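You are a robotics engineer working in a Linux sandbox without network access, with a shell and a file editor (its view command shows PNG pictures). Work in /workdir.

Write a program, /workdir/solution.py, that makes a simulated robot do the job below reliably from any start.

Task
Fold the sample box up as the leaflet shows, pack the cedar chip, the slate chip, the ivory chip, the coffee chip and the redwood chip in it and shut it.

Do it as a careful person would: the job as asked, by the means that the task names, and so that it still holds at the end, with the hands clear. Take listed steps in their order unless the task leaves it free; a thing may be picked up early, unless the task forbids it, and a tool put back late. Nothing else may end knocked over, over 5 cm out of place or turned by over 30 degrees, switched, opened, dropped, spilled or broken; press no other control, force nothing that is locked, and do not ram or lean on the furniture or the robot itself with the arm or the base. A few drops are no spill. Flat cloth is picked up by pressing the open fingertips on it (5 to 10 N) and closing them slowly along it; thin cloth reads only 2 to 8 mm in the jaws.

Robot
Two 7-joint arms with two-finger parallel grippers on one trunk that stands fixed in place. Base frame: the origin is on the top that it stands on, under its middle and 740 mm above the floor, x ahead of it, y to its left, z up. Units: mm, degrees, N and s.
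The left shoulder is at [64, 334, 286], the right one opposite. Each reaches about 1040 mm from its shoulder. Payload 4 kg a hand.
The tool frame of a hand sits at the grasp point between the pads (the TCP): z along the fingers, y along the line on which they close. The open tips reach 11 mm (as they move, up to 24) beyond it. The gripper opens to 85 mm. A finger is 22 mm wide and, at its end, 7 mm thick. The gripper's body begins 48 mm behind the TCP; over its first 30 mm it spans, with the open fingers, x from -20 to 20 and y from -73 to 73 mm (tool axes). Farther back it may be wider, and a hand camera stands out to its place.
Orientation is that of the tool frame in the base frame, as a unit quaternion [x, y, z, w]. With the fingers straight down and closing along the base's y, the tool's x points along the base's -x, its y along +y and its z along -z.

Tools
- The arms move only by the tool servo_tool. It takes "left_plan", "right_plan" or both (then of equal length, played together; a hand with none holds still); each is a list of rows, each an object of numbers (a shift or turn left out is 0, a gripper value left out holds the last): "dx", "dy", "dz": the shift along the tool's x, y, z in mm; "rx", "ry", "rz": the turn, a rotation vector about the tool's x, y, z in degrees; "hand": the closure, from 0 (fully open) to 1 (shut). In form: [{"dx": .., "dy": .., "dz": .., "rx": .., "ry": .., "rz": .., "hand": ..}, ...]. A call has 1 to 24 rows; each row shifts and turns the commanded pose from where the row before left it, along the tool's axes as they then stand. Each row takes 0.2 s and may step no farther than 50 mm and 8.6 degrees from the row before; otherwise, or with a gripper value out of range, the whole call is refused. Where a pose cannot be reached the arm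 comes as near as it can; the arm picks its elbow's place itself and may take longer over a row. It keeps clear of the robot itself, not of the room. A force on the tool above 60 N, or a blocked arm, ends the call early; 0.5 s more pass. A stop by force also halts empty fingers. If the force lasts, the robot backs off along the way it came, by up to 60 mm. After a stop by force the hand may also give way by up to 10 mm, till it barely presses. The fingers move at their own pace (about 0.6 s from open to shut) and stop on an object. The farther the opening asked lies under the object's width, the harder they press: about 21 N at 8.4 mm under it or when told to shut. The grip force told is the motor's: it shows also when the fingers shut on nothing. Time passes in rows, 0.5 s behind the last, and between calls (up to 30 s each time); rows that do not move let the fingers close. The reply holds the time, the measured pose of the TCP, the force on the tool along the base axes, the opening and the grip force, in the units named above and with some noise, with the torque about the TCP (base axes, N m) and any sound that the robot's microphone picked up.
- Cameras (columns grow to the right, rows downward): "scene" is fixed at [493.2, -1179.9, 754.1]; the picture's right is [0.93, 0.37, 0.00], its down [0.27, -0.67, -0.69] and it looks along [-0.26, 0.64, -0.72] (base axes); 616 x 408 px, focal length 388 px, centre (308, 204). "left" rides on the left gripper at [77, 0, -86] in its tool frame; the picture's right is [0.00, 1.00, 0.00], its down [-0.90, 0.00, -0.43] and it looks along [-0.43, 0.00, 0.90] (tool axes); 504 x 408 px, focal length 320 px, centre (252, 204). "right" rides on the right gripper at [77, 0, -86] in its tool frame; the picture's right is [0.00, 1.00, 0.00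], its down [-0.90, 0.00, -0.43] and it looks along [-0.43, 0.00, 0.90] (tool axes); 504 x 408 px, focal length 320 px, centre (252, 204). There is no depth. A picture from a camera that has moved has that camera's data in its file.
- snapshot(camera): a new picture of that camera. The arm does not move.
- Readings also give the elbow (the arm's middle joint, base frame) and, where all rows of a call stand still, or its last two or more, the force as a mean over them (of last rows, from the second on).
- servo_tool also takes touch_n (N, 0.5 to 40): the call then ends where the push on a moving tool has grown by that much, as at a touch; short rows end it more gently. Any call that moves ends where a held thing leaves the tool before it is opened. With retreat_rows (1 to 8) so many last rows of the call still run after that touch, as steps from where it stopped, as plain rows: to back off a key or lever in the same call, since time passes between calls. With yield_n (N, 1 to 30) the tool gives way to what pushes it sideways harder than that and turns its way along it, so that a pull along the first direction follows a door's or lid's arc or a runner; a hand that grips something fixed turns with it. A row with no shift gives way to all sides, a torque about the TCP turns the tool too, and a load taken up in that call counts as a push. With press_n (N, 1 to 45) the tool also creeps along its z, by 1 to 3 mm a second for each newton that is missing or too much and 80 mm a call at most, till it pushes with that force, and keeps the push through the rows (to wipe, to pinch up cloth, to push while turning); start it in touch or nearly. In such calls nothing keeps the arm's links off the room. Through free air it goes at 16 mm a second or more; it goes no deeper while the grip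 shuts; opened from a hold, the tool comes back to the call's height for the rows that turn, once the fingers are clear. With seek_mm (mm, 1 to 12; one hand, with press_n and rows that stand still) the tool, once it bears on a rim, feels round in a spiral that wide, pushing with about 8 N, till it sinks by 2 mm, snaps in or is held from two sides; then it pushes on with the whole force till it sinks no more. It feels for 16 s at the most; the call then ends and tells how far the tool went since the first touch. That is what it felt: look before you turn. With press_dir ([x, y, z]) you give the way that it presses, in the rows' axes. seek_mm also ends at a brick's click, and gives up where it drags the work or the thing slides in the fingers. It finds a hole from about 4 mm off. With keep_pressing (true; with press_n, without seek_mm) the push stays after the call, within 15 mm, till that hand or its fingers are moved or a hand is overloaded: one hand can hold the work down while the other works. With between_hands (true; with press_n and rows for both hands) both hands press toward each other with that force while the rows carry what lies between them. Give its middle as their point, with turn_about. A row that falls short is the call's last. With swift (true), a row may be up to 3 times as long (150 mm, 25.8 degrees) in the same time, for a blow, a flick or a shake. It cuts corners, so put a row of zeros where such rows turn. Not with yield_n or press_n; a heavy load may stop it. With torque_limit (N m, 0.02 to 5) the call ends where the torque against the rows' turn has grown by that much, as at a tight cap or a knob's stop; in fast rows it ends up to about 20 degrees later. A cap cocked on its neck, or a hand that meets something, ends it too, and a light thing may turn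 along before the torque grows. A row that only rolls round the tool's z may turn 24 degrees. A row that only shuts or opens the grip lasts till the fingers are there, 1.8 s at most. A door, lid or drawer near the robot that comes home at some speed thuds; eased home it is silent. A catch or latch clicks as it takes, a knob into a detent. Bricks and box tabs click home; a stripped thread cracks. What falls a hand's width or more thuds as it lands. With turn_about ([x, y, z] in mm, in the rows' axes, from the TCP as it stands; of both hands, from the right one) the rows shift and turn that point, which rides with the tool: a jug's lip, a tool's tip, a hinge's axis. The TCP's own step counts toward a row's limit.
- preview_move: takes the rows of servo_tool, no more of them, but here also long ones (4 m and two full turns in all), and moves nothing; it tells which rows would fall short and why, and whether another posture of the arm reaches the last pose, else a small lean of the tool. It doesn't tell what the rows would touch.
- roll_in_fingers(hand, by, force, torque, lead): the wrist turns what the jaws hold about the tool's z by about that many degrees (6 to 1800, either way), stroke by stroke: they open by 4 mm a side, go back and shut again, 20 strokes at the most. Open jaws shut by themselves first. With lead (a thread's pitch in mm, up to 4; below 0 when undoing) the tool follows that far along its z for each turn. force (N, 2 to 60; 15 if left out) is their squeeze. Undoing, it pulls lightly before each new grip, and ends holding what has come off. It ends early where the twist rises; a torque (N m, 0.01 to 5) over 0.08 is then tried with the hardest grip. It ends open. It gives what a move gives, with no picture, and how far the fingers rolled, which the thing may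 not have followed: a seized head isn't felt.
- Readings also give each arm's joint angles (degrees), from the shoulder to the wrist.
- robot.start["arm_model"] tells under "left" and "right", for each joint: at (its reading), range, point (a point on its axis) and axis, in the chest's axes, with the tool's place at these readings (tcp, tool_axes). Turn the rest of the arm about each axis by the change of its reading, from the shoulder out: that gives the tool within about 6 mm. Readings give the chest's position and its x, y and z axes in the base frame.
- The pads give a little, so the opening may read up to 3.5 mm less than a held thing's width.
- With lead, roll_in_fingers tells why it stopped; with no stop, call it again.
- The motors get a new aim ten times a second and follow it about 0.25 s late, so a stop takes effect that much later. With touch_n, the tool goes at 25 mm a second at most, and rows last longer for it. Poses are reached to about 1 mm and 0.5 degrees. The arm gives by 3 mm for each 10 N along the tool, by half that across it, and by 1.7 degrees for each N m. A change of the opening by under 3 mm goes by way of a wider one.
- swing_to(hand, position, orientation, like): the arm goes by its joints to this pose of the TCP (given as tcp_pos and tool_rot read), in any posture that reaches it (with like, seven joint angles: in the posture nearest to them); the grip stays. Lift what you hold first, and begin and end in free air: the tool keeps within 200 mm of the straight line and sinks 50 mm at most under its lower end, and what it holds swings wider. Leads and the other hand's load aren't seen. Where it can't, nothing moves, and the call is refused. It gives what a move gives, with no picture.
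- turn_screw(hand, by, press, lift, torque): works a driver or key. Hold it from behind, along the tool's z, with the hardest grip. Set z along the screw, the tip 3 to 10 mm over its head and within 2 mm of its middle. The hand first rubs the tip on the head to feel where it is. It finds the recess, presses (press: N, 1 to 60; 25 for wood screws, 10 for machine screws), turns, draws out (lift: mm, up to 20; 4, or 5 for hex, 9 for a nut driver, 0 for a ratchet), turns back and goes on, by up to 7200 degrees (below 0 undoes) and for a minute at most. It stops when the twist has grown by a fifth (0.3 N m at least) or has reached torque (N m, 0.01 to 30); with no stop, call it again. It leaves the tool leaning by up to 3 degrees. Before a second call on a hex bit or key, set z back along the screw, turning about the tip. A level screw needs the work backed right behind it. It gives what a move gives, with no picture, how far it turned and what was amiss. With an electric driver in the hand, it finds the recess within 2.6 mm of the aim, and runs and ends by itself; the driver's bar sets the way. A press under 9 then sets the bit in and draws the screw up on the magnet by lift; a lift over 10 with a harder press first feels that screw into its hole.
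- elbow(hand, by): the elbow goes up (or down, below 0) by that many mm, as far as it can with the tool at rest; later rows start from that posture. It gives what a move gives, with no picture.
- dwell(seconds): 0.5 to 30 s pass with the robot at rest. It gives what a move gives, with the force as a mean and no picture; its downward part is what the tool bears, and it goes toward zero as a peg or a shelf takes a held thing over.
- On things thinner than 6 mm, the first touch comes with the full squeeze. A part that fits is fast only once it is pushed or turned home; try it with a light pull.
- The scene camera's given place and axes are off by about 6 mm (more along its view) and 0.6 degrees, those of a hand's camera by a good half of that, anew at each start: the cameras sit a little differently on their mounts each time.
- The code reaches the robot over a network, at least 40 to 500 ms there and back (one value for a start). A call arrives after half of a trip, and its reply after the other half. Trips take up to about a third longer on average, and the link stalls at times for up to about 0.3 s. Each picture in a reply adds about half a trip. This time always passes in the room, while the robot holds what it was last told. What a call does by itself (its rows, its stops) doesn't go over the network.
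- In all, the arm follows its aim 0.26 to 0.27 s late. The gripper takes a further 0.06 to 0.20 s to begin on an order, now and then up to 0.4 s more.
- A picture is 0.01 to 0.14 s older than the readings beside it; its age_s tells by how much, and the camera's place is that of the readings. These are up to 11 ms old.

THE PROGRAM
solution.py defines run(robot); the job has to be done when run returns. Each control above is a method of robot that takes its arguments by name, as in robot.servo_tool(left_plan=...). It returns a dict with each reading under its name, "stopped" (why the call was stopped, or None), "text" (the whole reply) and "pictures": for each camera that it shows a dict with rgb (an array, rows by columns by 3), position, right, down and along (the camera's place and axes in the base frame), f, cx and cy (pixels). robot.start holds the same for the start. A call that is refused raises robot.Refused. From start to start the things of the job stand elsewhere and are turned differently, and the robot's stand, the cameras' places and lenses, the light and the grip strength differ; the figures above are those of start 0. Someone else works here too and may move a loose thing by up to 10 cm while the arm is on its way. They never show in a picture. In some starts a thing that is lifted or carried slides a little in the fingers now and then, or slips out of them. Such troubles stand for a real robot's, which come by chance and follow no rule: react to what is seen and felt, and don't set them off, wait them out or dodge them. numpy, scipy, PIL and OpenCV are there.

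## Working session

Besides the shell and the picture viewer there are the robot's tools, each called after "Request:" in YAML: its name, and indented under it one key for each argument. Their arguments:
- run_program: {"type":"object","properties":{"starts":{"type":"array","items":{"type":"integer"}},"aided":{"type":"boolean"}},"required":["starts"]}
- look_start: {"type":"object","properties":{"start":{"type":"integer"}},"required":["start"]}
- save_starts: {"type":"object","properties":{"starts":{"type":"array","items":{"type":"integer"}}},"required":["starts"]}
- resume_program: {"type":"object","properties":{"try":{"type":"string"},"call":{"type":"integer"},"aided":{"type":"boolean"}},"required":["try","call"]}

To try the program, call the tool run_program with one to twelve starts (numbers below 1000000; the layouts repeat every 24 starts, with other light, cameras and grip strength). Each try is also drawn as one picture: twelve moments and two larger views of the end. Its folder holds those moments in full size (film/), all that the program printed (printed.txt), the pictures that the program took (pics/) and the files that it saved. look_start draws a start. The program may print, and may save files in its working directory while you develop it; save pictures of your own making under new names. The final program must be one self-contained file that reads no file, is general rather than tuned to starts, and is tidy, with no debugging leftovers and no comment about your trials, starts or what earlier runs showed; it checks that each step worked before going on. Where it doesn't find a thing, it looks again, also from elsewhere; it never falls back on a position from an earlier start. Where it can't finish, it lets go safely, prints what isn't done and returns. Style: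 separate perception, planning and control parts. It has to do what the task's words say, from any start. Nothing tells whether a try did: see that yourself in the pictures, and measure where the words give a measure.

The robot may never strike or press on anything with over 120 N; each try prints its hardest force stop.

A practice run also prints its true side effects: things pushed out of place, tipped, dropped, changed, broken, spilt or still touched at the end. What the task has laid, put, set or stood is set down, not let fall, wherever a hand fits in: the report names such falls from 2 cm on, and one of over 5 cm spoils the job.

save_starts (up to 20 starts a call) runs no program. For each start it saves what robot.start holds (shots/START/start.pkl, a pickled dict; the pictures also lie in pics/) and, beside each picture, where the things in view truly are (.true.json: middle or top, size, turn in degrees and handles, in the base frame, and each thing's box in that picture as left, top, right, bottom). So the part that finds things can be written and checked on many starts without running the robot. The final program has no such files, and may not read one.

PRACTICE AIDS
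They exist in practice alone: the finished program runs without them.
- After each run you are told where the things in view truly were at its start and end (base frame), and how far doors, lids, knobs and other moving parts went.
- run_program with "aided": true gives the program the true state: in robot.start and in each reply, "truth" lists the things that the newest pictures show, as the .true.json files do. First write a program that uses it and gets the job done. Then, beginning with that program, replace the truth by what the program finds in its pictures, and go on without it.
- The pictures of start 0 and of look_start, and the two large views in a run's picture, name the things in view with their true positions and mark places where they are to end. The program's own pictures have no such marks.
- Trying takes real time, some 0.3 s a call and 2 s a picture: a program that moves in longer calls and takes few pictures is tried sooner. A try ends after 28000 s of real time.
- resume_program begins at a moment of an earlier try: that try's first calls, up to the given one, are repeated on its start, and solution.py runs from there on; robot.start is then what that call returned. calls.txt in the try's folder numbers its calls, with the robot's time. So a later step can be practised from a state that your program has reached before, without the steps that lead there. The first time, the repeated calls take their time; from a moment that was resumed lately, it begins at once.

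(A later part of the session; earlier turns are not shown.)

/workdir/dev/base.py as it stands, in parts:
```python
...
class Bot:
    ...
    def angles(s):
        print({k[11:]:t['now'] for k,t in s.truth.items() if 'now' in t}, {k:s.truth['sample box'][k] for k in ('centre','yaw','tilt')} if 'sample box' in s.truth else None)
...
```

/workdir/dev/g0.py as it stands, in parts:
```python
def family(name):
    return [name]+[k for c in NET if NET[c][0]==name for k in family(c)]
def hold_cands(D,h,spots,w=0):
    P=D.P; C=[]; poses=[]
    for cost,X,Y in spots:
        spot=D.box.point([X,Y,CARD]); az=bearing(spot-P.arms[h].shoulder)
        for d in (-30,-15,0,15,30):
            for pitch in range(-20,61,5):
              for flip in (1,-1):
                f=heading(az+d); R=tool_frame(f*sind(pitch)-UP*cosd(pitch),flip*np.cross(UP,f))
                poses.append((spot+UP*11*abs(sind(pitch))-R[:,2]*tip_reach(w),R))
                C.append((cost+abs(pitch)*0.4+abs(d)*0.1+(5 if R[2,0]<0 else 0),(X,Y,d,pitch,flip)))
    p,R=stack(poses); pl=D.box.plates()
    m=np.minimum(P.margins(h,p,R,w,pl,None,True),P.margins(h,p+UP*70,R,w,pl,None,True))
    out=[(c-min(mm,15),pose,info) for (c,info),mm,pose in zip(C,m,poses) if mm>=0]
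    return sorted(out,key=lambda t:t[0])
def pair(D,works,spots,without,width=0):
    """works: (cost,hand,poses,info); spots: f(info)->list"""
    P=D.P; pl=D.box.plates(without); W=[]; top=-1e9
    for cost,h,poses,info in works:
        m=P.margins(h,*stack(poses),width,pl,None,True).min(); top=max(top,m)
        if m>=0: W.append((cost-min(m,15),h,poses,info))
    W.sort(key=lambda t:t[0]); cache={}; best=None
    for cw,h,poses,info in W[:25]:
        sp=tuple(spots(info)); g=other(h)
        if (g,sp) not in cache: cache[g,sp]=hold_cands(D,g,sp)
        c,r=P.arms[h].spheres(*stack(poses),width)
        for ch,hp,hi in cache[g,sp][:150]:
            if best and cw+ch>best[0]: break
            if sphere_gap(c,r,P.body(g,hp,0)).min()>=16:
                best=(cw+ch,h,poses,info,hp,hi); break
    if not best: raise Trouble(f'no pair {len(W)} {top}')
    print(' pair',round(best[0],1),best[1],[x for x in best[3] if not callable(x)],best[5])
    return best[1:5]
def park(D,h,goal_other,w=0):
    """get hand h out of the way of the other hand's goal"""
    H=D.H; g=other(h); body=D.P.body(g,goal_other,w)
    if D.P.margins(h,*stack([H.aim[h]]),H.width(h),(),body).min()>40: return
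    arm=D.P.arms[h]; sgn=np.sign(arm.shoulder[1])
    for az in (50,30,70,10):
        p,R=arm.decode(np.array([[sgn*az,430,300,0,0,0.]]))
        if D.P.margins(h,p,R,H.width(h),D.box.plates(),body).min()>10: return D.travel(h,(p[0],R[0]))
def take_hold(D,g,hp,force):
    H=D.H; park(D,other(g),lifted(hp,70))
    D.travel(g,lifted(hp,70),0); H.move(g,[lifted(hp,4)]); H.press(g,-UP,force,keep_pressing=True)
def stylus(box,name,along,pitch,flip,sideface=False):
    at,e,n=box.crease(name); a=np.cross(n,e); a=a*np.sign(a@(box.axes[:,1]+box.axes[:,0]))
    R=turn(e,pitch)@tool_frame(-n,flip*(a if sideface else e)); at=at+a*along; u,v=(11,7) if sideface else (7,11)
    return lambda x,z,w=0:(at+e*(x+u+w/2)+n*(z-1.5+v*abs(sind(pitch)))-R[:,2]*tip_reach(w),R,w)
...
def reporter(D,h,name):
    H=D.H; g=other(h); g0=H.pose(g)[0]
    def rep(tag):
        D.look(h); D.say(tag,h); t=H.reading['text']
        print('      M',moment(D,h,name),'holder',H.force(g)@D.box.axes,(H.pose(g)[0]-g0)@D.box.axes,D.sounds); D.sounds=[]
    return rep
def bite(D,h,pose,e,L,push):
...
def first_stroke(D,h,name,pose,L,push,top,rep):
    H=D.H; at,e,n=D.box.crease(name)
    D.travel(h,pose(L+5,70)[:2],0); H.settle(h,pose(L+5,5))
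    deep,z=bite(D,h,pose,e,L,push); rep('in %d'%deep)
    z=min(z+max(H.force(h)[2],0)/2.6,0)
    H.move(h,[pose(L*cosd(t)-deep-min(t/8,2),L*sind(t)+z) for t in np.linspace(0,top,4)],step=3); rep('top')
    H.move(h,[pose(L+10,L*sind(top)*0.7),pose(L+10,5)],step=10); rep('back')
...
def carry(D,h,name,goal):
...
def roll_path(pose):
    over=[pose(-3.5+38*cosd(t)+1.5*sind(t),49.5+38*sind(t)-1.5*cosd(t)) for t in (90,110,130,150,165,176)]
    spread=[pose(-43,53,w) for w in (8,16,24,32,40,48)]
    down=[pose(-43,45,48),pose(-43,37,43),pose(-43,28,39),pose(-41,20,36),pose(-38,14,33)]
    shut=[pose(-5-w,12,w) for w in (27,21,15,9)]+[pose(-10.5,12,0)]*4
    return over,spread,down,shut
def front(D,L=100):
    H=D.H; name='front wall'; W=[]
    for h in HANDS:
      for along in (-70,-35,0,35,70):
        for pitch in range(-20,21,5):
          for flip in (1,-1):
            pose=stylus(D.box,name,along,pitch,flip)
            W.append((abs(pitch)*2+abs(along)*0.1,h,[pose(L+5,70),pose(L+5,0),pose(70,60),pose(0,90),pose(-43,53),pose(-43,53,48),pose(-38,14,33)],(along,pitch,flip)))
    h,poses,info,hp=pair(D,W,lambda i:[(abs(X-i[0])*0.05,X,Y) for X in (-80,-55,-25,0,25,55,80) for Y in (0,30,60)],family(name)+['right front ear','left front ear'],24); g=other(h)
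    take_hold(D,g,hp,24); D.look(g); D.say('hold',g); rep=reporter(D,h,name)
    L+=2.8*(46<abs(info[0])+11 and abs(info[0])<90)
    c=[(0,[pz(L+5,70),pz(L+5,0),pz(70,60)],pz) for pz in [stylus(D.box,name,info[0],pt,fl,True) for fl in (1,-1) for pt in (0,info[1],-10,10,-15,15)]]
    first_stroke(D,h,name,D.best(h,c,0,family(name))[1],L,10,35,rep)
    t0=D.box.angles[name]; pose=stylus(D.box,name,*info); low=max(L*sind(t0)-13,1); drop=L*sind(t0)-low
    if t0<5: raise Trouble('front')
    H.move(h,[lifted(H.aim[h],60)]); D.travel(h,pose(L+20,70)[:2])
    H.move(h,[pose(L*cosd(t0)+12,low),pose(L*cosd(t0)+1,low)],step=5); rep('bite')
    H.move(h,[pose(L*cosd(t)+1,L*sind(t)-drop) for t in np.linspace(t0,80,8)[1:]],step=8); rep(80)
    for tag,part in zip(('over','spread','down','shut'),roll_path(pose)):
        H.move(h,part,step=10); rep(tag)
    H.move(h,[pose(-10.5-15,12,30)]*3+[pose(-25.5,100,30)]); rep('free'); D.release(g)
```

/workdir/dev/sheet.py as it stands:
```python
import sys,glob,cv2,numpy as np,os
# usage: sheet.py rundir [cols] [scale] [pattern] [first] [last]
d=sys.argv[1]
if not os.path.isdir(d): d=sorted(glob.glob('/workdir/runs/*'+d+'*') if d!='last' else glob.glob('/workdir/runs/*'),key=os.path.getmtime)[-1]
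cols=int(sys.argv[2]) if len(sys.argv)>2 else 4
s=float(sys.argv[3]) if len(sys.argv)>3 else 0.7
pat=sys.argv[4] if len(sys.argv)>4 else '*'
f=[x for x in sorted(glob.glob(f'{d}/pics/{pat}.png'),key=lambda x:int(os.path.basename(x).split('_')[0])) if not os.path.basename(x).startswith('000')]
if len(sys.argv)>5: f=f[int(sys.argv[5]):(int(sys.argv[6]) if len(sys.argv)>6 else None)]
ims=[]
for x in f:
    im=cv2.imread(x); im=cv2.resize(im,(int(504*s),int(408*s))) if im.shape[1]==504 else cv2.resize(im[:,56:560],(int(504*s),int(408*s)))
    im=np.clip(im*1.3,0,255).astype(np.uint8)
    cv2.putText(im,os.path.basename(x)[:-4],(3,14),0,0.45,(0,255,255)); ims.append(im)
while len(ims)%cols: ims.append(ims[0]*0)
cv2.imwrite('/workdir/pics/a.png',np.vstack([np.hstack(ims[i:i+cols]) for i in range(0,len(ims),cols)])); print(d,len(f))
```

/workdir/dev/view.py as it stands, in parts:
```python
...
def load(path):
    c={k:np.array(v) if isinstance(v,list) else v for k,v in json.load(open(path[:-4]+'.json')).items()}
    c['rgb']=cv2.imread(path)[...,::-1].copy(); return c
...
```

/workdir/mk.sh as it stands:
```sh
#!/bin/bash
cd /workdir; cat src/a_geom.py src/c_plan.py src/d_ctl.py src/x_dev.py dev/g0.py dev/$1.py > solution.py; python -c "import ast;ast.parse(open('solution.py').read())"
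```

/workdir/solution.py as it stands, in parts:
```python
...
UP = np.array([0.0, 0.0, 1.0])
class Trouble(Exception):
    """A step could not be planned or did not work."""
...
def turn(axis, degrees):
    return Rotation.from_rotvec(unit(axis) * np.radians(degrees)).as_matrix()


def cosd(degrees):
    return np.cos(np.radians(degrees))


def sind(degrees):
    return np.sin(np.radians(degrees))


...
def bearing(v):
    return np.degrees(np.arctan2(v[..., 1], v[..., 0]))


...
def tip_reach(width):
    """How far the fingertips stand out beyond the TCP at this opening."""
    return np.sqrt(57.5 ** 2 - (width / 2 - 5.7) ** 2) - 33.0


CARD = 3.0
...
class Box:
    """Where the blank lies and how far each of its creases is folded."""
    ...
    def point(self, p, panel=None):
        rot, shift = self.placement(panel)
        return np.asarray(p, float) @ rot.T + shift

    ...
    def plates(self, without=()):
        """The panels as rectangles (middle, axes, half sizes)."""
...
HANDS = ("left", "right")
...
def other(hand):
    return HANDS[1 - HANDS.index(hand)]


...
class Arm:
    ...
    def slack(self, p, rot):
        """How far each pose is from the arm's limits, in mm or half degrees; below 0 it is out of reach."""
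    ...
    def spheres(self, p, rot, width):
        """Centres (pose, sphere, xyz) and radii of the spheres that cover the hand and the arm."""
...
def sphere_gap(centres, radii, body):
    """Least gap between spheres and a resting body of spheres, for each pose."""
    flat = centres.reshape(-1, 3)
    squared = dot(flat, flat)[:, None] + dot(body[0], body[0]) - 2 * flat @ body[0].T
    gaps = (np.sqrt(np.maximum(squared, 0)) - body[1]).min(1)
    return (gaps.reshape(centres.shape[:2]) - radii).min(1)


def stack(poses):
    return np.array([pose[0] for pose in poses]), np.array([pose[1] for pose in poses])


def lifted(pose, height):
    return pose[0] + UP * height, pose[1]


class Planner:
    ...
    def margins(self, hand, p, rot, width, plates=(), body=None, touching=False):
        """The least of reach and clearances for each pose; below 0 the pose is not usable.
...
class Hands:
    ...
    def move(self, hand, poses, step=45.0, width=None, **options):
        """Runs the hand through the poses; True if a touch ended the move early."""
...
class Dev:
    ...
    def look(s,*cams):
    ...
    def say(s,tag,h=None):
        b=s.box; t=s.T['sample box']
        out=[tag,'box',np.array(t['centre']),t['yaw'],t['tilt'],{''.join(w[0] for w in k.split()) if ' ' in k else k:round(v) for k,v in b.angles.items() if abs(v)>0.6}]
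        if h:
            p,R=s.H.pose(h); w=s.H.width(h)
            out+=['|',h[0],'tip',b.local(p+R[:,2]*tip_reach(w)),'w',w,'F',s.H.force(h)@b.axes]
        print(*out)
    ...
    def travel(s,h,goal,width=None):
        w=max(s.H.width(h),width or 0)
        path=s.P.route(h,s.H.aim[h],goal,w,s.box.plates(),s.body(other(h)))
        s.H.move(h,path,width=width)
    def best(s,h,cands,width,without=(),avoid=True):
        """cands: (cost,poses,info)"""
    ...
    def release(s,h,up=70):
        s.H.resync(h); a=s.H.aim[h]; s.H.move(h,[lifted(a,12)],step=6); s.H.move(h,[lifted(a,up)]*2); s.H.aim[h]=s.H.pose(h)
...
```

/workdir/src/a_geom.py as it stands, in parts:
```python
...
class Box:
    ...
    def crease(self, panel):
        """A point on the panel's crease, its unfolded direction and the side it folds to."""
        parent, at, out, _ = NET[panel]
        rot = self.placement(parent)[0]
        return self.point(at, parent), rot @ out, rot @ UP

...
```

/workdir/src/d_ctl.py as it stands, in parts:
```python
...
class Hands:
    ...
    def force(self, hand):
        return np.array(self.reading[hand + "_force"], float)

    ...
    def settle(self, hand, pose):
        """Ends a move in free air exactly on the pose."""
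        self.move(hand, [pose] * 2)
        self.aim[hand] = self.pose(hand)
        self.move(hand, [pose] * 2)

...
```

```bash
cd /workdir && python - <<'E'
s=open('dev/g0.py').read()
a=s.index("def hold_cands("); b=s.index("def park(")
s=s[:a]+'''def hold_cands(D,h,spots,w=0):
    P=D.P; S=np.array(spots,float); G=np.array(list(itertools.product(range(len(S)),(-45,-30,-15,0,15,30,45),range(-20,66,5),(1,-1))))
    k,d,pitch,flip=G.T; spot=D.box.point(np.column_stack([S[:,1:],np.full(len(S),CARD)]))[k]
    az=bearing(spot-P.arms[h].shoulder)+d; f=np.column_stack([cosd(az),sind(az),0*az])
    z=f*sind(pitch)[:,None]-UP*cosd(pitch)[:,None]; y=np.cross(UP,f)*flip[:,None]; R=np.stack([np.cross(y,z),y,z],-1)
    p=spot+np.outer(11*abs(sind(pitch)),UP)-z*tip_reach(w)
    cost=S[k,0]+abs(pitch)*0.4+abs(d)*0.1+5*(R[:,2,0]<0)
    ok=np.flatnonzero((P.arms[h].slack(p,R)>=0)&(P.arms[h].slack(p+UP*70,R)>=0))
    if not len(ok): return []
    m=P.margins(h,p[ok],R[ok],w,D.box.plates(),None,True)
    return sorted([(cost[i]-min(mm,15),(p[i],R[i]),(*S[k[i],1:].tolist(),*G[i,1:].tolist())) for i,mm in zip(ok,m) if mm>=0],key=lambda t:t[0])
def pair(D,works,spots,without,width=0,quiet=False):
    """works: (cost,hand,poses,info); spots: f(info)->list"""
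    P=D.P; pl=D.box.plates(without); W=[]; top=-1e9
    for h in HANDS:
        mine=[w for w in works if w[1]==h]; n=len(mine[0][2])
        p,R=stack([q for w in mine for q in w[2]]); ok=np.flatnonzero(P.arms[h].slack(p,R).reshape(-1,n).min(1)>=0)
        if not len(ok): continue
        idx=(ok[:,None]*n+np.arange(n)).ravel(); m=P.margins(h,p[idx],R[idx],width,pl,None,True).reshape(-1,n).min(1)
        W+=[(mine[i][0]-min(mm,15),*mine[i][1:]) for i,mm in zip(ok,m) if mm>=0]
    W.sort(key=lambda t:t[0]); cache={}; best=None
    for cw,h,poses,info in W[:30]:
        sp=tuple(spots(info)); g=other(h)
        if (g,sp) not in cache:
            c=hold_cands(D,g,sp); c=c[::max(1,len(c)//250)]
            cache[g,sp]=c,(P.arms[g].spheres(*stack([x[1] for x in c]),0) if c else None)
        c,sph=cache[g,sp]
        if not c or (best and cw+c[0][0]>best[0]): continue
        cc,r=P.arms[h].spheres(*stack(poses),width)
        ok=np.flatnonzero(sphere_gap(*sph,(cc.reshape(-1,3),np.tile(r,len(cc))))>=16)
        if len(ok) and (not best or cw+c[ok[0]][0]<best[0]): best=(cw+c[ok[0]][0],h,poses,info,*c[ok[0]][1:])
    if not best: raise Trouble(f'no pair {len(W)}')
    if quiet: return best
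    print(' pair',round(best[0],1),best[1],[x for x in best[3] if not callable(x)],best[5])
    return best[1:5]
'''+s[b:]
a=s.index("def front(")
s=s[:a]+'''def front_plan(D,L=100,quiet=False):
    name='front wall'; W=[]
    for h in HANDS:
      for along in (-90,-60,-25,0,25,60,90):
        for pitch in range(-20,21,10):
          for p0 in range(-30,31,10):
           for flip in (1,-1):
            if abs(p0-pitch)>20: continue
            pose=stylus(D.box,name,along,pitch,flip); far=stylus(D.box,name,along,p0,flip)
            W.append((abs(pitch)*0.7+abs(p0)*0.3+abs(along)*0.1,h,[far(L+5,70),far(L+5,0),pose(0,90),pose(-43,53,48),pose(-38,14,33)],(along,pitch,flip,p0)))
    return pair(D,W,lambda i:[(abs(Y)*0.05,X,Y) for X in (-85,-60,-30,0,30,60,85) for Y in (0,45)],family(name)+['right front ear','left front ear'],24,quiet)
def front(D,L=100):
    H=D.H; name='front wall'
    h,poses,info,hp=front_plan(D); g=other(h); along,pitch,flip,p0=info
    take_hold(D,g,hp,24); D.look(g); D.say('hold',g); rep=reporter(D,h,name)
    L+=2.8*(46<abs(along)+7 and abs(along)<85)
    c=[(abs(pt)*0.5,[pz(L+5,70),pz(L+5,0),pz(70,60)],pz) for pt in range(-25,26,5) for pz in [stylus(D.box,name,along,pt,fl,True) for fl in (1,-1)]]
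    first_stroke(D,h,name,D.best(h,c,0,family(name))[1],L,10,35,rep)
    t0=D.box.angles[name]; pose=stylus(D.box,name,along,pitch,flip); low=max(L*sind(t0)-13,1); drop=L*sind(t0)-low
    if t0<5: raise Trouble('front')
    def far(t): return stylus(D.box,name,along,np.interp(t,[t0,80],[p0,pitch]),flip)
    H.move(h,[lifted(H.aim[h],60)]); D.travel(h,far(0)(L+15,70)[:2])
    H.move(h,[far(0)(L*cosd(t0)+12,low),far(0)(L*cosd(t0)+1,low)],step=10); rep('bite')
    H.move(h,[far(t)(L*cosd(t)+1,L*sind(t)-drop) for t in np.linspace(t0,80,8)[1:]],step=8); rep(80)
    for tag,part in zip(('over','spread','down','shut'),roll_path(pose)):
        H.move(h,part,step=10); rep(tag)
    H.move(h,[pose(-10.5-15,12,30)]*3+[pose(-25.5,100,30)]); rep('free'); D.release(g)
'''
open('dev/g0.py','w').write(s)
E
./mk.sh g2; cat > dev/off.py <<'E'
import pickle,sys,time; sys.path.insert(0,'/workdir')
from solution import *
class Fake:
    def __init__(s,k): s.start=pickle.load(open(f'/workdir/shots/{k}/start.pkl','rb'))
def dev(k=2):
    D=Dev(Fake(k)); c,y=[-96,-612,133],87; ax=turn(UP,y)
    D.P.blocks=[(np.array(c)-ax[:,1]*21,ax@turn([1,0,0],-30),np.array([215,5,152.]))]
    return D
E
python - <<'E'
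import sys; sys.path.insert(0,'dev')
from off import *
D=dev(); t=time.time()
A={'left side':70,'right side':70,'left front ear':80,'right front ear':80}
for y in (-450,-510,-570):
  for x in (240,290,340):
    s=f'{x},{y}: '
    for yaw in (135,150,165,180,195,210,225):
        D.box=Box((x,y),yaw,A)
        try: b=front_plan(D,quiet=True); s+=f'{yaw}:{b[1][0]}{b[0]:.0f}{b[3][:2]} '
        except Trouble as e: s+=f'{yaw}:- '
    print(s)
print(time.time()-t)
E
```

```text
240,-450: 135:l-14(90, 0) 150:l-4(60, 0) 165:r1(-60, 10) 180:r2(-90, 10) 195:r5(-90, 10) 210:l-5(-90, 10) 225:l-7(-90, 0) 
290,-450: 135:r-15(-60, 0) 150:l-13(90, 0) 165:r-10(-90, 0) 180:r-2(-25, 10) 195:r2(-60, 10) 210:r25(-90, 20) 225:l-8(-60, 10) 
340,-450: 135:r-20(-25, 0) 150:r-18(-25, 0) 165:r-14(-60, 0) 180:r-12(-90, 0) 195:r-4(-90, 0) 210:r1(-60, 10) 225:l-4(-60, 20) 
240,-510: 135:r-8(-90, 0) 150:r-6(-90, 0) 165:r1(-60, 10) 180:r4(-90, 10) 195:r23(-90, 10) 210:- 225:l7(-90, 20) 
290,-510: 135:r-12(-60, 0) 150:r-10(-60, 0) 165:r-8(-90, 0) 180:r-1(-90, 0) 195:r4(-90, 10) 210:- 225:- 
340,-510: 135:r-18(-25, 0) 150:r-14(-25, 0) 165:r-12(-60, 0) 180:r-6(-60, 0) 195:r-2(-90, 0) 210:r4(-90, 0) 225:r34(-90, 20) 
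240,-570: 135:r-8(-60, 0) 150:r2(-90, 0) 165:r-0(-90, 0) 180:r8(-90, 0) 195:- 210:- 225:- 
290,-570: 135:r-12(-25, 0) 150:r-7(-60, 0) 165:r2(-90, 0) 180:r2(-90, 0) 195:r11(-90, 10) 210:- 225:r20(60, -10) 
340,-570: 135:r-14(-25, 0) 150:r-9(-25, 0) 165:r-4(-60, 0) 180:r3(-90, 0) 195:r4(-90, 0) 210:r23(-90, 10) 225:r16(90, -10) 
13.523305177688599
```

```bash
cd /workdir && cat > dev/g2.py <<'E'
def run(robot):
    D=Dev(robot); H=D.H; D.leaf=([-96,-612,133],87); D.look('scene','right','left')
    carry(D,'right','left side',Box((310,-540),165))
    front(D); D.look(); D.say('FRONT')
E
./mk.sh g2
```

```text
(no output)
```

Request:
resume_program:
  try: "runs/039_start2"
  call: 112
  aided: true

```text
start 2: the program crashed; ended at 280 s after 29 calls; force stops 0; side effects: sample box is still touched; sample box right side is still touched; picture: runs/040_start2/film.png
truly, at the start (base frame, mm): sample box middle [285.0, -547.0, 2.0], turned -179.0 degrees; cedar chip middle [235.0, -258.0, 10.0], turned -21.0 degrees; sample box inside top [285.0, -548.0, 3.0], turned -179.0 degrees; slate chip middle [335.0, -249.0, 10.0], turned -178.0 degrees; ivory chip middle [273.0, -144.0, 10.0], turned 155.0 degrees; coffee chip middle [152.0, -151.0, 10.0], turned -4.0 degrees; redwood chip middle [144.0, -254.0, 10.0], turned -98.0 degrees; sample box left side middle [420.0, -544.0, 2.0], turned to 0.0 degrees (shut 90.0, open 0.0); sample box left back ear middle [422.0, -654.0, 2.0], turned to 0.0 degrees (shut 90.0, open 0.0); sample box left front ear middle [418.0, -431.0, 2.0], turned to -0.0 degrees (shut 90.0, open 0.0); sample box left lid wing middle [415.0, -763.0, 2.0], turned to 0.0 degrees (shut 90.0, open 0.0); sample box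 back wall middle [287.0, -657.0, 2.0], turned to -0.0 degrees (shut 90.0, open 0.0); sample box front wall middle [282.0, -436.0, 2.0], turned to -0.0 degrees (shut 90.0, open 0.0); sample box lid middle [289.0, -763.0, 2.0], turned to 0.0 degrees (shut 90.0, open 0.0); sample box wall top middle [282.0, -408.0, 2.0], turned to -0.0 degrees (shut 90.0, open 0.0); sample box inner wall middle [281.0, -382.0, 2.0], turned to -0.0 degrees (shut 90.0, open 0.0)
truly, at the end (base frame, mm): sample box middle [308.0, -558.0, 2.0], turned 162.0 degrees; cedar chip middle [235.0, -258.0, 10.0], turned -21.0 degrees; sample box inside top [308.0, -559.0, 3.0], turned 162.0 degrees; slate chip middle [335.0, -249.0, 10.0], turned -178.0 degrees; ivory chip middle [273.0, -144.0, 10.0], turned 155.0 degrees; redwood chip middle [144.0, -254.0, 10.0], turned -98.0 degrees; sample box right side middle [193.0, -521.0, 24.0], turned to 66.2 degrees (shut 90.0, open 0.0); sample box right front ear middle [245.0, -443.0, 35.0], turned to 77.6 degrees (shut 90.0, open 0.0); sample box inner wall middle [358.0, -400.0, 2.0], turned to 0.2 degrees (shut 90.0, open 0.0); sample box wall top middle [350.0, -426.0, 2.0], turned to 0.0 degrees (shut 90.0, open 0.0); sample box right back ear middle [155.0, -624.0, 21.0], turned to -10.4 degrees (shut 90.0, open 0.0); sample box front wall middle [342.0, -452.0, 2.0], turned to 0.4 degrees (shut 90.0, open 0.0); sample box left front ear middle [421.0, -500.0, 32.0], turned to 78.6 degrees (shut 90.0, open 0.0); sample box back wall middle [275.0, -663.0, 2.0], turned to 0.1 degrees (shut 90.0, open 0.0); sample box left side middle [421.0, -593.0, 25.0], turned to 74.2 degrees (shut 90.0, open 0.0); sample box right lid wing middle [122.0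, -729.0, 2.0], turned to 0.1 degrees (shut 90.0, open 0.0)
truly, parts that move: sample box left side turns from 90 (shut) to 0 (open) degrees: 0 at the start, 0 to 144 on the way, 74.2 at the end; sample box left back ear turns from 90 (shut) to 0 (open) degrees: 0 at the start, -18.9 to 0.5 on the way, -7.3 at the end; sample box left front ear turns from 90 (shut) to 0 (open) degrees: -0 at the start, -19 to 152.7 on the way, 78.6 at the end; sample box left lid wing turns from 90 (shut) to 0 (open) degrees: 0 at the start, 0 to 0 on the way, 0 at the end; sample box back wall turns from 90 (shut) to 0 (open) degrees: -0 at the start, -0 to 0.1 on the way, 0.1 at the end; sample box front wall turns from 90 (shut) to 0 (open) degrees: -0 at the start, -0 to 0.4 on the way, 0.4 at the end; sample box lid turns from 90 (shut) to 0 (open) degrees: 0 at the start, 0 to 0 on the way, -0 at the end; sample box wall top turns from 90 (shut) to 0 (open) degrees: -0 at the start, -0 to -0 on the way, 0 at the end
 best right 31.5 (0, 0)
carried box [ 312. -542.    2.] 165.0 0 {'rs': 70, 'rfe': 78, 'rbe': -12, 'ls': 74, 'lfe': 79, 'lbe': -7} | r tip [-122.5   -0.3  101.1] w 40.0 F [-0.1 -0.9  0.6]
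 pair -3.8 right [-60, 0, -1, 0] (85.0, 0.0, -15, 30, -1)
hold box [ 313. -546.    2.] 166.0 0 {'rs': 68, 'rfe': 78, 'rbe': -11, 'ls': 74, 'lfe': 79, 'lbe': -7} | l tip [87.7 -0.3  7.9] w 0.0 F [ 3.1 -9.1 24. ]
 best right 5.9 <function stylus.<locals>.<lambda> at 0x7f1458bf2340>
  [4 -0.8 5.9 12.4]  [10 1.2 8.4 2.2]  [13 -0.3 11.3 7.5]  [15 0.3 11.1 7.3]  [17 0.8 10.8 3.5]in 17 box [ 310. -555.    2.] 163.0 0 {'rs': 66, 'rfe': 78, 'rbe': -11, 'ls': 74, 'lfe': 79, 'lbe': -7} | r tip [ -57.3 -201.7   -0. ] w 0.1 F [ -3.6 -11.    3.5]
      M -0.4 holder [ 2.5  2.  23.2] [ 0.7  6.  -0.3] []
top box [ 308. -558.    2.] 162.0 0 {'rs': 66, 'rfe': 78, 'rbe': -10, 'ls': 74, 'lfe': 79, 'lbe': -7} | r tip [ -52.5 -178.9   55.2] w 0.1 F [ 0.6 -0.  -0.2]
      M 0.02 holder [ 2.8  4.3 24.3] [ 1.1  7.3 -0.1] []
back box [ 308. -558.    2.] 162.0 0 {'rs': 66, 'rfe': 78, 'rbe': -10, 'ls': 74, 'lfe': 79, 'lbe': -7} | r tip [ -48.3 -226.6    3.1] w 0.1 F [-0.3 -0.2  0.6]
      M -0.08 holder [ 3.7  3.3 24.4] [ 1.   7.2 -0.1] []
Traceback (most recent call last):
  File "solution.py", line 674, in run
    front(D); D.look(); D.say('FRONT')
    ~~~~~^^^
  File "solution.py", line 663, in front
    if t0<5: raise Trouble('front')
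             ^^^^^^^^^^^^^^^^^^^^^^
<run_path>.Trouble: front
```

```bash
cd /workdir && cat $(ls -d runs/* | tail -1)/printed.txt | cut -c1-260 | head -14; python dev/sheet.py last 4 0.8 '*right' -12
```

```text
 best right 31.5 (0, 0)
carried box [ 312. -542.    2.] 165.0 0 {'rs': 70, 'rfe': 78, 'rbe': -12, 'ls': 74, 'lfe': 79, 'lbe': -7} | r tip [-122.5   -0.3  101.1] w 40.0 F [-0.1 -0.9  0.6]
 pair -3.8 right [-60, 0, -1, 0] (85.0, 0.0, -15, 30, -1)
hold box [ 313. -546.    2.] 166.0 0 {'rs': 68, 'rfe': 78, 'rbe': -11, 'ls': 74, 'lfe': 79, 'lbe': -7} | l tip [87.7 -0.3  7.9] w 0.0 F [ 3.1 -9.1 24. ]
 best right 5.9 <function stylus.<locals>.<lambda> at 0x7f1458bf2340>
  [4 -0.8 5.9 12.4]  [10 1.2 8.4 2.2]  [13 -0.3 11.3 7.5]  [15 0.3 11.1 7.3]  [17 0.8 10.8 3.5]in 17 box [ 310. -555.    2.] 163.0 0 {'rs': 66, 'rfe': 78, 'rbe': -11, 'ls': 74, 'lfe': 79, 'lbe': -7} | r tip [ -57.3 -201.7   -0. ] w 0.1 F [ -3.6 -11.    3.5]
      M -0.4 holder [ 2.5  2.  23.2] [ 0.7  6.  -0.3] []
top box [ 308. -558.    2.] 162.0 0 {'rs': 66, 'rfe': 78, 'rbe': -10, 'ls': 74, 'lfe': 79, 'lbe': -7} | r tip [ -52.5 -178.9   55.2] w 0.1 F [ 0.6 -0.  -0.2]
      M 0.02 holder [ 2.8  4.3 24.3] [ 1.1  7.3 -0.1] []
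back box [ 308. -558.    2.] 162.0 0 {'rs': 66, 'rfe': 78, 'rbe': -10, 'ls': 74, 'lfe': 79, 'lbe': -7} | r tip [ -48.3 -226.6    3.1] w 0.1 F [-0.3 -0.2  0.6]
      M -0.08 holder [ 3.7  3.3 24.4] [ 1.   7.2 -0.1] []
Traceback (most recent call last):
/workdir/runs/040_start2 5
```

View /workdir/pics/a.png

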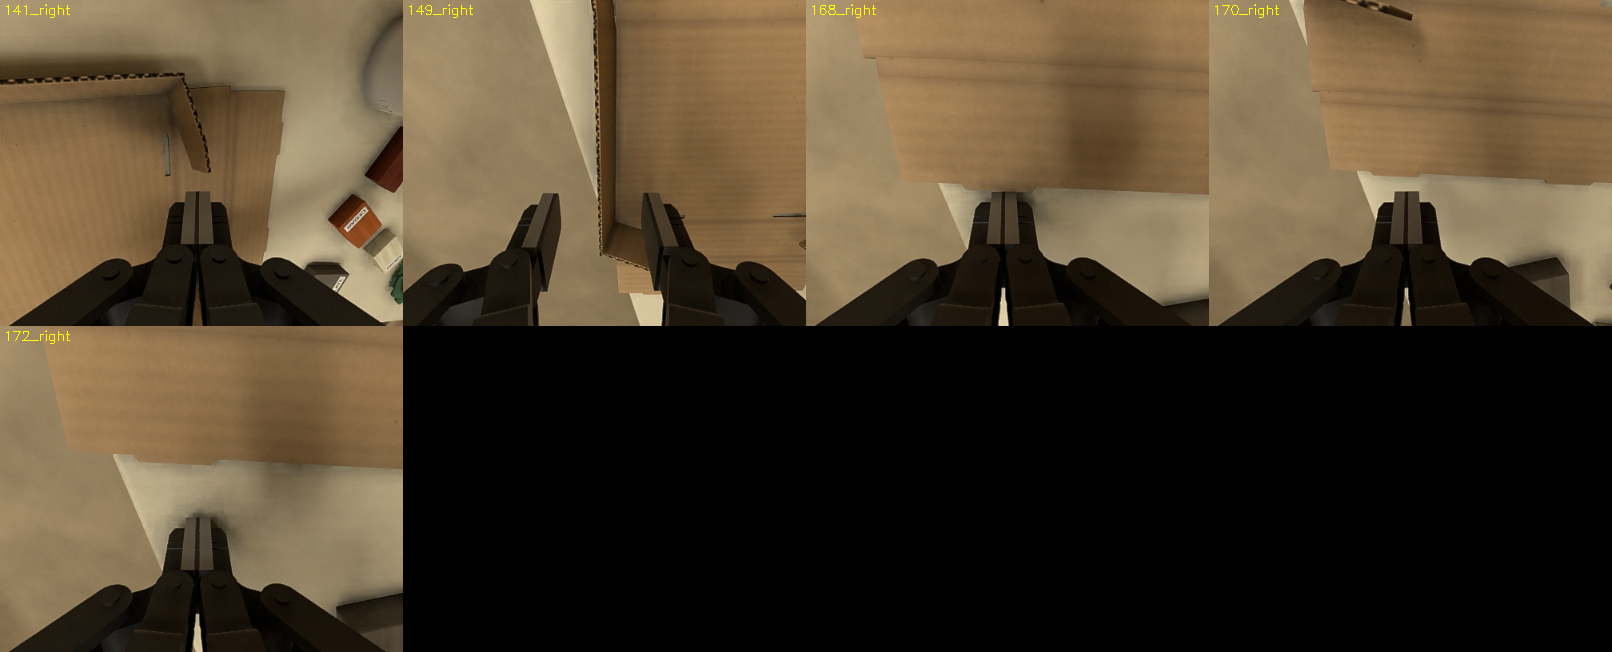

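```bash
cd /workdir && cat > dev/g3.py <<'E'
def run(robot):
    D=Dev(robot); H=D.H; D.leaf=([-96,-612,133],87); D.look('scene','right','left'); h,g='right','left'; name='front wall'; L=100
    carry(D,'right','left side',Box((320,-540),160))
    W=[]
    for along in (-25,0,25):
      for pt in range(-20,21,5):
        for fl in (1,-1):
            pz=stylus(D.box,name,along,pt,fl,True)
            W+=[(abs(pt)*0.5,hh,[pz(L+5,70),pz(L+5,0),pz(70,60)],(along,pt,fl)) for hh in HANDS]
    h,poses,info,hp=pair(D,W,lambda i:[(abs(X)*0.4,i[0]+X,Y) for X in (-60,-40,-20,0,20,40,60) for Y in (0,45)],family(name)); g=other(h)
    take_hold(D,g,hp,24); D.look(g); rep=reporter(D,h,name)
    pose=stylus(D.box,name,*info,True); at,e,n=D.box.crease(name)
    D.travel(h,pose(L+5,70)[:2],0); H.settle(h,pose(L+5,5))
    deep,z=bite(D,h,pose,e,L,13); rep('in %d'%deep); z=min(z+max(H.force(h)[2],0)/2.6,0)
    for t in (3,7,12,17,23,30,38):
        H.move(h,[pose(L*cosd(t)-deep-min(t/8,2),L*sind(t)+z)],step=3); rep(t)
        if H.force(h)@e<1: break
E
./mk.sh g3
```

```text
(no output)
```

Request:
resume_program:
  try: "runs/039_start2"
  call: 112
  aided: true

```text
start 2: the program ran to its end; ended at 277 s after 38 calls; force stops 0; side effects: sample box is still touched; sample box inner is still touched; picture: runs/041_start2/film.png
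truly, at the start (base frame, mm): sample box middle [285.0, -547.0, 2.0], turned -179.0 degrees; cedar chip middle [235.0, -258.0, 10.0], turned -21.0 degrees; sample box inside top [285.0, -548.0, 3.0], turned -179.0 degrees; slate chip middle [335.0, -249.0, 10.0], turned -178.0 degrees; ivory chip middle [273.0, -144.0, 10.0], turned 155.0 degrees; coffee chip middle [152.0, -151.0, 10.0], turned -4.0 degrees; redwood chip middle [144.0, -254.0, 10.0], turned -98.0 degrees; sample box left side middle [420.0, -544.0, 2.0], turned to 0.0 degrees (shut 90.0, open 0.0); sample box left back ear middle [422.0, -654.0, 2.0], turned to 0.0 degrees (shut 90.0, open 0.0); sample box left front ear middle [418.0, -431.0, 2.0], turned to -0.0 degrees (shut 90.0, open 0.0); sample box left lid wing middle [415.0, -763.0, 2.0], turned to 0.0 degrees (shut 90.0, open 0.0); sample box back wall middle [287.0, -657.0, 2.0], turned to -0.0 degrees (shut 90.0, open 0.0); sample box front wall middle [282.0, -436.0, 2.0], turned to -0.0 degrees (shut 90.0, open 0.0); sample box lid middle [289.0, -763.0, 2.0], turned to 0.0 degrees (shut 90.0, open 0.0); sample box wall top middle [282.0, -408.0, 2.0], turned to -0.0 degrees (shut 90.0, open 0.0); sample box inner wall middle [281.0, -382.0, 2.0], turned to -0.0 degrees (shut 90.0, open 0.0)
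truly, at the end (base frame, mm): sample box middle [321.0, -545.0, 1.0], turned 161.0 degrees; sample box inside top [321.0, -547.0, 3.0], turned 161.0 degrees; slate chip middle [335.0, -249.0, 10.0], turned -178.0 degrees; coffee chip middle [152.0, -151.0, 10.0], turned -4.0 degrees; redwood chip middle [144.0, -254.0, 10.0], turned -98.0 degrees; sample box inner wall middle [371.0, -405.0, 42.0], turned to 14.2 degrees (shut 90.0, open 0.0); sample box back wall middle [285.0, -650.0, 2.0], turned to 0.1 degrees (shut 90.0, open 0.0); sample box wall top middle [366.0, -418.0, 19.0], turned to 26.4 degrees (shut 90.0, open 0.0); sample box front wall middle [358.0, -442.0, 9.0], turned to 18.7 degrees (shut 90.0, open 0.0); sample box right side middle [208.0, -506.0, 24.0], turned to 69.7 degrees (shut 90.0, open 0.0); sample box right front ear middle [263.0, -430.0, 34.0], turned to 77.6 degrees (shut 90.0, open 0.0); sample box right back ear middle [167.0, -607.0, 22.0], turned to -12.0 degrees (shut 90.0, open 0.0); sample box left side middle [433.0, -585.0, 25.0], turned to 74.4 degrees (shut 90.0, open 0.0); sample box left front ear middle [436.0, -491.0, 32.0], turned to 78.6 degrees (shut 90.0, open 0.0); sample box left back ear middle [399.0, -689.0, 24.0], turned to -7.3 degrees (shut 90.0, open 0.0); sample box lid middle [250.0, -749.0, 2.0], turned to -0.1 degrees (shut 90.0, open 0.0)
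truly, parts that move: sample box left side turns from 90 (shut) to 0 (open) degrees: 0 at the start, 0 to 74.5 on the way, 74.4 at the end; sample box left back ear turns from 90 (shut) to 0 (open) degrees: 0 at the start, -7.3 to 0 on the way, -7.3 at the end; sample box left front ear turns from 90 (shut) to 0 (open) degrees: -0 at the start, -0 to 78.7 on the way, 78.6 at the end; sample box left lid wing turns from 90 (shut) to 0 (open) degrees: 0 at the start, 0 to 0 on the way, 0 at the end; sample box back wall turns from 90 (shut) to 0 (open) degrees: -0 at the start, -0 to 0.1 on the way, 0.1 at the end; sample box front wall turns from 90 (shut) to 0 (open) degrees: -0 at the start, -0 to 18.7 on the way, 18.7 at the end; sample box lid turns from 90 (shut) to 0 (open) degrees: 0 at the start, -0.1 to 0 on the way, -0.1 at the end; sample box wall top turns from 90 (shut) to 0 (open) degrees: -0 at the start, -0 to 26.4 on the way, 26.4 at the end
 best right 31.5 (0, 0)
carried box [ 321. -540.    2.] 160.0 0 {'rs': 70, 'rfe': 78, 'rbe': -12, 'ls': 74, 'lfe': 79, 'lbe': -7} | r tip [-124.6    0.7  102.6] w 40.0 F [ 0.1  0.3 -0.2]
 pair -15.0 left [25, -20, 1] (25.0, 45.0, 30, -5, 1)
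  [5 -4.1 10.7 9.7]  [11 -2.7 14.5 9.4]  [14 -1.4 16.3 9.6]in 13 box [ 322. -544.    2.] 160.0 0 {'rs': 70, 'rfe': 78, 'rbe': -12, 'ls': 74, 'lfe': 79, 'lbe': -7} | l tip [  21.9 -198.2    1.1] w 0.0 F [  4.  -16.3   9.6]
      M -1.01 holder [ 3.1  2.5 23.1] [-1.9  3.   0.3] []
3 box [ 322. -544.    2.] 160.0 0 {'rs': 70, 'rfe': 78, 'rbe': -12, 'ls': 74, 'lfe': 79, 'lbe': -7} | l tip [  21.9 -197.7    1.3] w 0.0 F [ -0.1 -13.2   0.8]
      M -0.09 holder [ 1.9  3.3 22.9] [-2.   3.3  0.3] []
7 box [ 321. -545.    2.] 161.0 0 {'fw': 2, 'wt': 2, 'iw': 2, 'rs': 70, 'rfe': 78, 'rbe': -12, 'ls': 74, 'lfe': 79, 'lbe': -7} | l tip [  18.2 -198.7    7.4] w 0.0 F [ -0.6 -11.5   0.9]
      M -0.03 holder [ 2.3  4.1 22.6] [-1.9  4.2  0.2] []
12 box [ 321. -545.    2.] 161.0 0 {'fw': 4, 'wt': 6, 'iw': 5, 'rs': 70, 'rfe': 78, 'rbe': -12, 'ls': 74, 'lfe': 79, 'lbe': -7} | l tip [  18.2 -196.7   17.5] w 0.0 F [  0.1 -13.7   1.1]
      M 0.11 holder [ 2.7  5.6 22.7] [-2.   4.5  0.2] []
17 box [ 321. -545.    2.] 161.0 0 {'fw': 7, 'wt': 10, 'iw': 9, 'rs': 70, 'rfe': 78, 'rbe': -12, 'ls': 74, 'lfe': 79, 'lbe': -7} | l tip [  18.4 -193.4   28. ] w 0.0 F [ -1.2 -11.2   2.3]
      M 0.07 holder [ 2.2  4.4 23.1] [-2.   4.6  0.2] []
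23 box [ 321. -545.    1.] 161.0 0 {'fw': 9, 'wt': 14, 'iw': 13, 'rs': 70, 'rfe': 78, 'rbe': -12, 'ls': 74, 'lfe': 79, 'lbe': -7} | l tip [  18.7 -188.    38.7] w 0.0 F [ -0.2 -11.9   3.9]
      M 0.07 holder [ 1.   5.1 22.9] [-2.   4.7  0.2] []
30 box [ 321. -545.    1.] 161.0 0 {'fw': 12, 'wt': 23, 'iw': 14, 'rs': 70, 'rfe': 78, 'rbe': -12, 'ls': 74, 'lfe': 79, 'lbe': -7} | l tip [  18.4 -179.9   50. ] w 0.0 F [ 0.3 -8.2  3. ]
      M 0.14 holder [ 2.6  5.4 22.3] [-2.1  4.8  0.2] []
38 box [ 321. -545.    1.] 161.0 0 {'fw': 19, 'wt': 26, 'iw': 14, 'rs': 70, 'rfe': 78, 'rbe': -12, 'ls': 74, 'lfe': 79, 'lbe': -7} | l tip [  18.7 -171.5   61.2] w 0.0 F [-2.7 -5.   1.9]
      M 0.15 holder [ 2.   5.6 22.2] [-2.1  4.8  0.2] []
```

```bash
cd /workdir
python - <<'E'
s=open('dev/g0.py').read()
a=s.index("def front(")
s=s[:a]+'''def front_start(D,L=100):
    H=D.H; name='front wall'; W=[]
    for along in (-25,0,25):
      for pt in range(-20,21,5):
        for fl in (1,-1):
            pz=stylus(D.box,name,along,pt,fl,True)
            W+=[(abs(pt)*0.7,hh,[pz(L+5,70),pz(L+5,0),pz(60,65)],(along,pt,fl)) for hh in HANDS]
    h,poses,info,hp=pair(D,W,lambda i:[(abs(X)*0.4,i[0]+X,Y) for X in (-60,-40,-20,0,20,40,60) for Y in (0,45)],family(name)); g=other(h)
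    take_hold(D,g,hp,24); D.look(g); rep=reporter(D,h,name)
    pose=stylus(D.box,name,*info,True); at,e,n=D.box.crease(name)
    D.travel(h,pose(L+5,70)[:2],0); H.settle(h,pose(L+5,5))
    deep,z=bite(D,h,pose,e,L,9); rep('in %d'%deep); z=min(z+max(H.force(h)[2],0)/2.6,0)
    for t in (14,24,33,42):
        deep+=np.clip((8-H.force(h)@e)*0.7,0,4)+1
        H.move(h,[pose(L*cosd(t)-deep,L*sind(t)+z)],step=4); rep(t)
    H.move(h,[pose(L+10,50),pose(L+10,90)],step=15); rep('free'); D.release(g)
def front(D,L=97):
    H=D.H; name='front wall'
    h,poses,info,hp=front_plan(D); g=other(h); along,pitch,flip,p0=info
    take_hold(D,g,hp,24); D.look(g); D.say('hold',g); rep=reporter(D,h,name)
    at,e,n=D.box.crease(name); tip=D.box.point([0,-186.5-2.8*(46<abs(along)+11 and abs(along)<89),0],'inner wall')-at
    x0,z0=tip@e,tip@n+1.5; t0=np.degrees(np.arctan2(z0,x0)); L=np.hypot(x0,z0); print('edge',x0,z0)
    if z0<5: raise Trouble('front')
    pose=stylus(D.box,name,along,pitch,flip); low=max(z0-14,1); drop=z0-low
    def far(t): return stylus(D.box,name,along,np.interp(t,[t0,80],[p0,pitch]),flip)
    D.travel(h,far(0)(L+15,70)[:2])
    H.move(h,[far(0)(x0+12,low),far(0)(x0+1,low)],step=10); rep('bite')
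    for ts in ((t0+8,t0+16,t0+24),(45,55,65),(75,85,95)):
        H.move(h,[far(t)((L-2)*cosd(t)+1,(L-2)*sind(t)-drop) for t in ts],step=8); rep(ts[-1])
    over,spread,down,shut=roll_path(pose)
    for tag,part in zip(('over1','over','spread','down','shut'),(over[1:3],over[3:],spread,down,shut)):
        H.move(h,part,step=10); rep(tag)
    H.move(h,[pose(-10.5-15,12,30)]*3+[pose(-25.5,100,30)]); rep('free'); D.release(g)
'''
open('dev/g0.py','w').write(s)
E
cat > dev/g2.py <<'E'
def run(robot):
    D=Dev(robot); H=D.H; D.leaf=([-96,-612,133],87); D.look('scene','right','left')
    carry(D,'right','left side',Box((320,-540),155))
    front_start(D); D.look()
    front(D); D.look(); D.say('FRONT')
E
./mk.sh g2
```

```text
(no output)
```

Request:
resume_program:
  try: "runs/039_start2"
  call: 112
  aided: true

```text
start 2: the program crashed; ended at 296 s after 42 calls; force stops 0; side effects: sample box is still touched; picture: runs/042_start2/film.png
truly, at the start (base frame, mm): sample box middle [285.0, -547.0, 2.0], turned -179.0 degrees; cedar chip middle [235.0, -258.0, 10.0], turned -21.0 degrees; sample box inside top [285.0, -548.0, 3.0], turned -179.0 degrees; slate chip middle [335.0, -249.0, 10.0], turned -178.0 degrees; ivory chip middle [273.0, -144.0, 10.0], turned 155.0 degrees; coffee chip middle [152.0, -151.0, 10.0], turned -4.0 degrees; redwood chip middle [144.0, -254.0, 10.0], turned -98.0 degrees; sample box left side middle [420.0, -544.0, 2.0], turned to 0.0 degrees (shut 90.0, open 0.0); sample box left back ear middle [422.0, -654.0, 2.0], turned to 0.0 degrees (shut 90.0, open 0.0); sample box left front ear middle [418.0, -431.0, 2.0], turned to -0.0 degrees (shut 90.0, open 0.0); sample box left lid wing middle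 [415.0, -763.0, 2.0], turned to 0.0 degrees (shut 90.0, open 0.0); sample box back wall middle [287.0, -657.0, 2.0], turned to -0.0 degrees (shut 90.0, open 0.0); sample box front wall middle [282.0, -436.0, 2.0], turned to -0.0 degrees (shut 90.0, open 0.0); sample box lid middle [289.0, -763.0, 2.0], turned to 0.0 degrees (shut 90.0, open 0.0); sample box wall top middle [282.0, -408.0, 2.0], turned to -0.0 degrees (shut 90.0, open 0.0); sample box inner wall middle [281.0, -382.0, 2.0], turned to -0.0 degrees (shut 90.0, open 0.0)
truly, at the end (base frame, mm): sample box middle [322.0, -552.0, 2.0], turned 155.0 degrees; sample box inside top [322.0, -554.0, 3.0], turned 155.0 degrees; slate chip middle [335.0, -249.0, 10.0], turned -178.0 degrees; coffee chip middle [152.0, -151.0, 10.0], turned -4.0 degrees; redwood chip middle [144.0, -254.0, 10.0], turned -98.0 degrees; sample box right side middle [213.0, -502.0, 24.0], turned to 69.8 degrees (shut 90.0, open 0.0); sample box right front ear middle [275.0, -432.0, 34.0], turned to 77.6 degrees (shut 90.0, open 0.0); sample box front wall middle [369.0, -451.0, 2.0], turned to 1.0 degrees (shut 90.0, open 0.0); sample box back wall middle [276.0, -653.0, 2.0], turned to 0.1 degrees (shut 90.0, open 0.0); sample box wall top middle [380.0, -427.0, 2.0], turned to -1.0 degrees (shut 90.0, open 0.0); sample box right back ear middle [163.0, -599.0, 22.0], turned to -11.8 degrees (shut 90.0, open 0.0); sample box left front ear middle [442.0, -509.0, 32.0], turned to 78.6 degrees (shut 90.0, open 0.0); sample box left side middle [429.0, -601.0, 25.0], turned to 74.2 degrees (shut 90.0, open 0.0); sample box inner wall middle [391.0, -402.0, 2.0], turned to -0.9 degrees (shut 90.0, open 0.0); sample box left back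 ear middle [386.0, -703.0, 24.0], turned to -7.3 degrees (shut 90.0, open 0.0); sample box lid middle [232.0, -748.0, 2.0], turned to -0.0 degrees (shut 90.0, open 0.0)
truly, parts that move: sample box left side turns from 90 (shut) to 0 (open) degrees: 0 at the start, 0 to 74.5 on the way, 74.2 at the end; sample box left back ear turns from 90 (shut) to 0 (open) degrees: 0 at the start, -7.3 to 0 on the way, -7.3 at the end; sample box left front ear turns from 90 (shut) to 0 (open) degrees: -0 at the start, -0 to 78.7 on the way, 78.6 at the end; sample box left lid wing turns from 90 (shut) to 0 (open) degrees: 0 at the start, 0 to 0 on the way, 0 at the end; sample box back wall turns from 90 (shut) to 0 (open) degrees: -0 at the start, -0 to 0.1 on the way, 0.1 at the end; sample box front wall turns from 90 (shut) to 0 (open) degrees: -0 at the start, -0 to 13.1 on the way, 1 at the end; sample box lid turns from 90 (shut) to 0 (open) degrees: 0 at the start, 0 to 0 on the way, -0 at the end; sample box wall top turns from 90 (shut) to 0 (open) degrees: -0 at the start, -1 to 11.8 on the way, -1 at the end
 best right 31.5 (0, 0)
carried box [ 322. -540.    2.] 155.0 0 {'rs': 70, 'rfe': 78, 'rbe': -12, 'ls': 74, 'lfe': 79, 'lbe': -7} | r tip [-123.4    1.3  102.9] w 39.8 F [ 0.1  0.3 -0.3]
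 pair -11.8 right [25, 5, -1] (25.0, 0.0, 0, 35, -1)
  [4 -1.3 3.1 3.9]  [10 -2.1 9.3 7.7]  [13 -1.5 11.5 7.0]in 12 box [ 322. -549.    2.] 155.0 0 {'rs': 70, 'rfe': 78, 'rbe': -12, 'ls': 74, 'lfe': 79, 'lbe': -7} | r tip [  23.5 -198.8   -0. ] w 0.0 F [  1.1 -11.5   7. ]
      M -0.75 holder [ 0.4 -1.1 21.7] [-1.   2.8 -0.1] []
14 box [ 321. -552.    2.] 155.0 0 {'fw': 8, 'wt': 6, 'iw': 5, 'rs': 70, 'rfe': 78, 'rbe': -12, 'ls': 74, 'lfe': 79, 'lbe': -7} | r tip [  24.  -195.2   23. ] w 0.0 F [-1.  -7.  -0.2]
      M 0.17 holder [ 2.1  1.1 23.1] [-0.7  5.7  0. ] []
24 box [ 321. -552.    2.] 155.0 0 {'fw': 13, 'wt': 12, 'iw': 11, 'rs': 70, 'rfe': 78, 'rbe': -12, 'ls': 74, 'lfe': 79, 'lbe': -7} | r tip [  23.8 -188.2   40.6] w 0.0 F [-2.  -9.7  1.5]
      M 0.24 holder [ 1.5  1.  22.9] [-0.7  5.7  0. ] []
33 box [ 321. -552.    2.] 155.0 0 {'fw': 1, 'wt': -1, 'iw': -1, 'rs': 70, 'rfe': 78, 'rbe': -12, 'ls': 74, 'lfe': 79, 'lbe': -7} | r tip [  24.8 -174.5   54.1] w 0.0 F [ 0.1 -0.9  0.1]
      M 0.04 holder [ 0.4  0.4 23.5] [-0.7  5.7  0. ] []
42 box [ 321. -552.    2.] 155.0 0 {'fw': 1, 'wt': -1, 'iw': -1, 'rs': 70, 'rfe': 78, 'rbe': -12, 'ls': 74, 'lfe': 79, 'lbe': -7} | r tip [  25.9 -160.5   66.3] w 0.0 F [-0.1 -0.9  0.6]
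      M 0.02 holder [ 0.3  0.8 23.4] [-0.7  5.7  0. ] []
free box [ 321. -552.    2.] 155.0 0 {'fw': 1, 'wt': -1, 'iw': -1, 'rs': 70, 'rfe': 78, 'rbe': -12, 'ls': 74, 'lfe': 79, 'lbe': -7} | r tip [  25.  -218.5   88.4] w 0.0 F [-1.3 -0.6  0.2]
      M 0.03 holder [ 0.4  2.  23.3] [-0.7  5.7  0. ] []
 pair -9.0 right [-60, 0, -1, 0] (30.0, 0.0, 0, 35, -1)
hold box [ 322. -551.    2.] 155.0 0 {'fw': 1, 'wt': -1, 'iw': -1, 'rs': 70, 'rfe': 78, 'rbe': -12, 'ls': 74, 'lfe': 79, 'lbe': -7} | l tip [29.7  1.5  8.9] w 0.0 F [ 5.1 -8.2 22.2]
edge 102.76321619367803 0.08883603340581803
Traceback (most recent call last):
  File "solution.py", line 692, in run
    front(D); D.look(); D.say('FRONT')
    ~~~~~^^^
  File "solution.py", line 677, in front
    if z0<5: raise Trouble('front')
             ^^^^^^^^^^^^^^^^^^^^^^
<run_path>.Trouble: front
```

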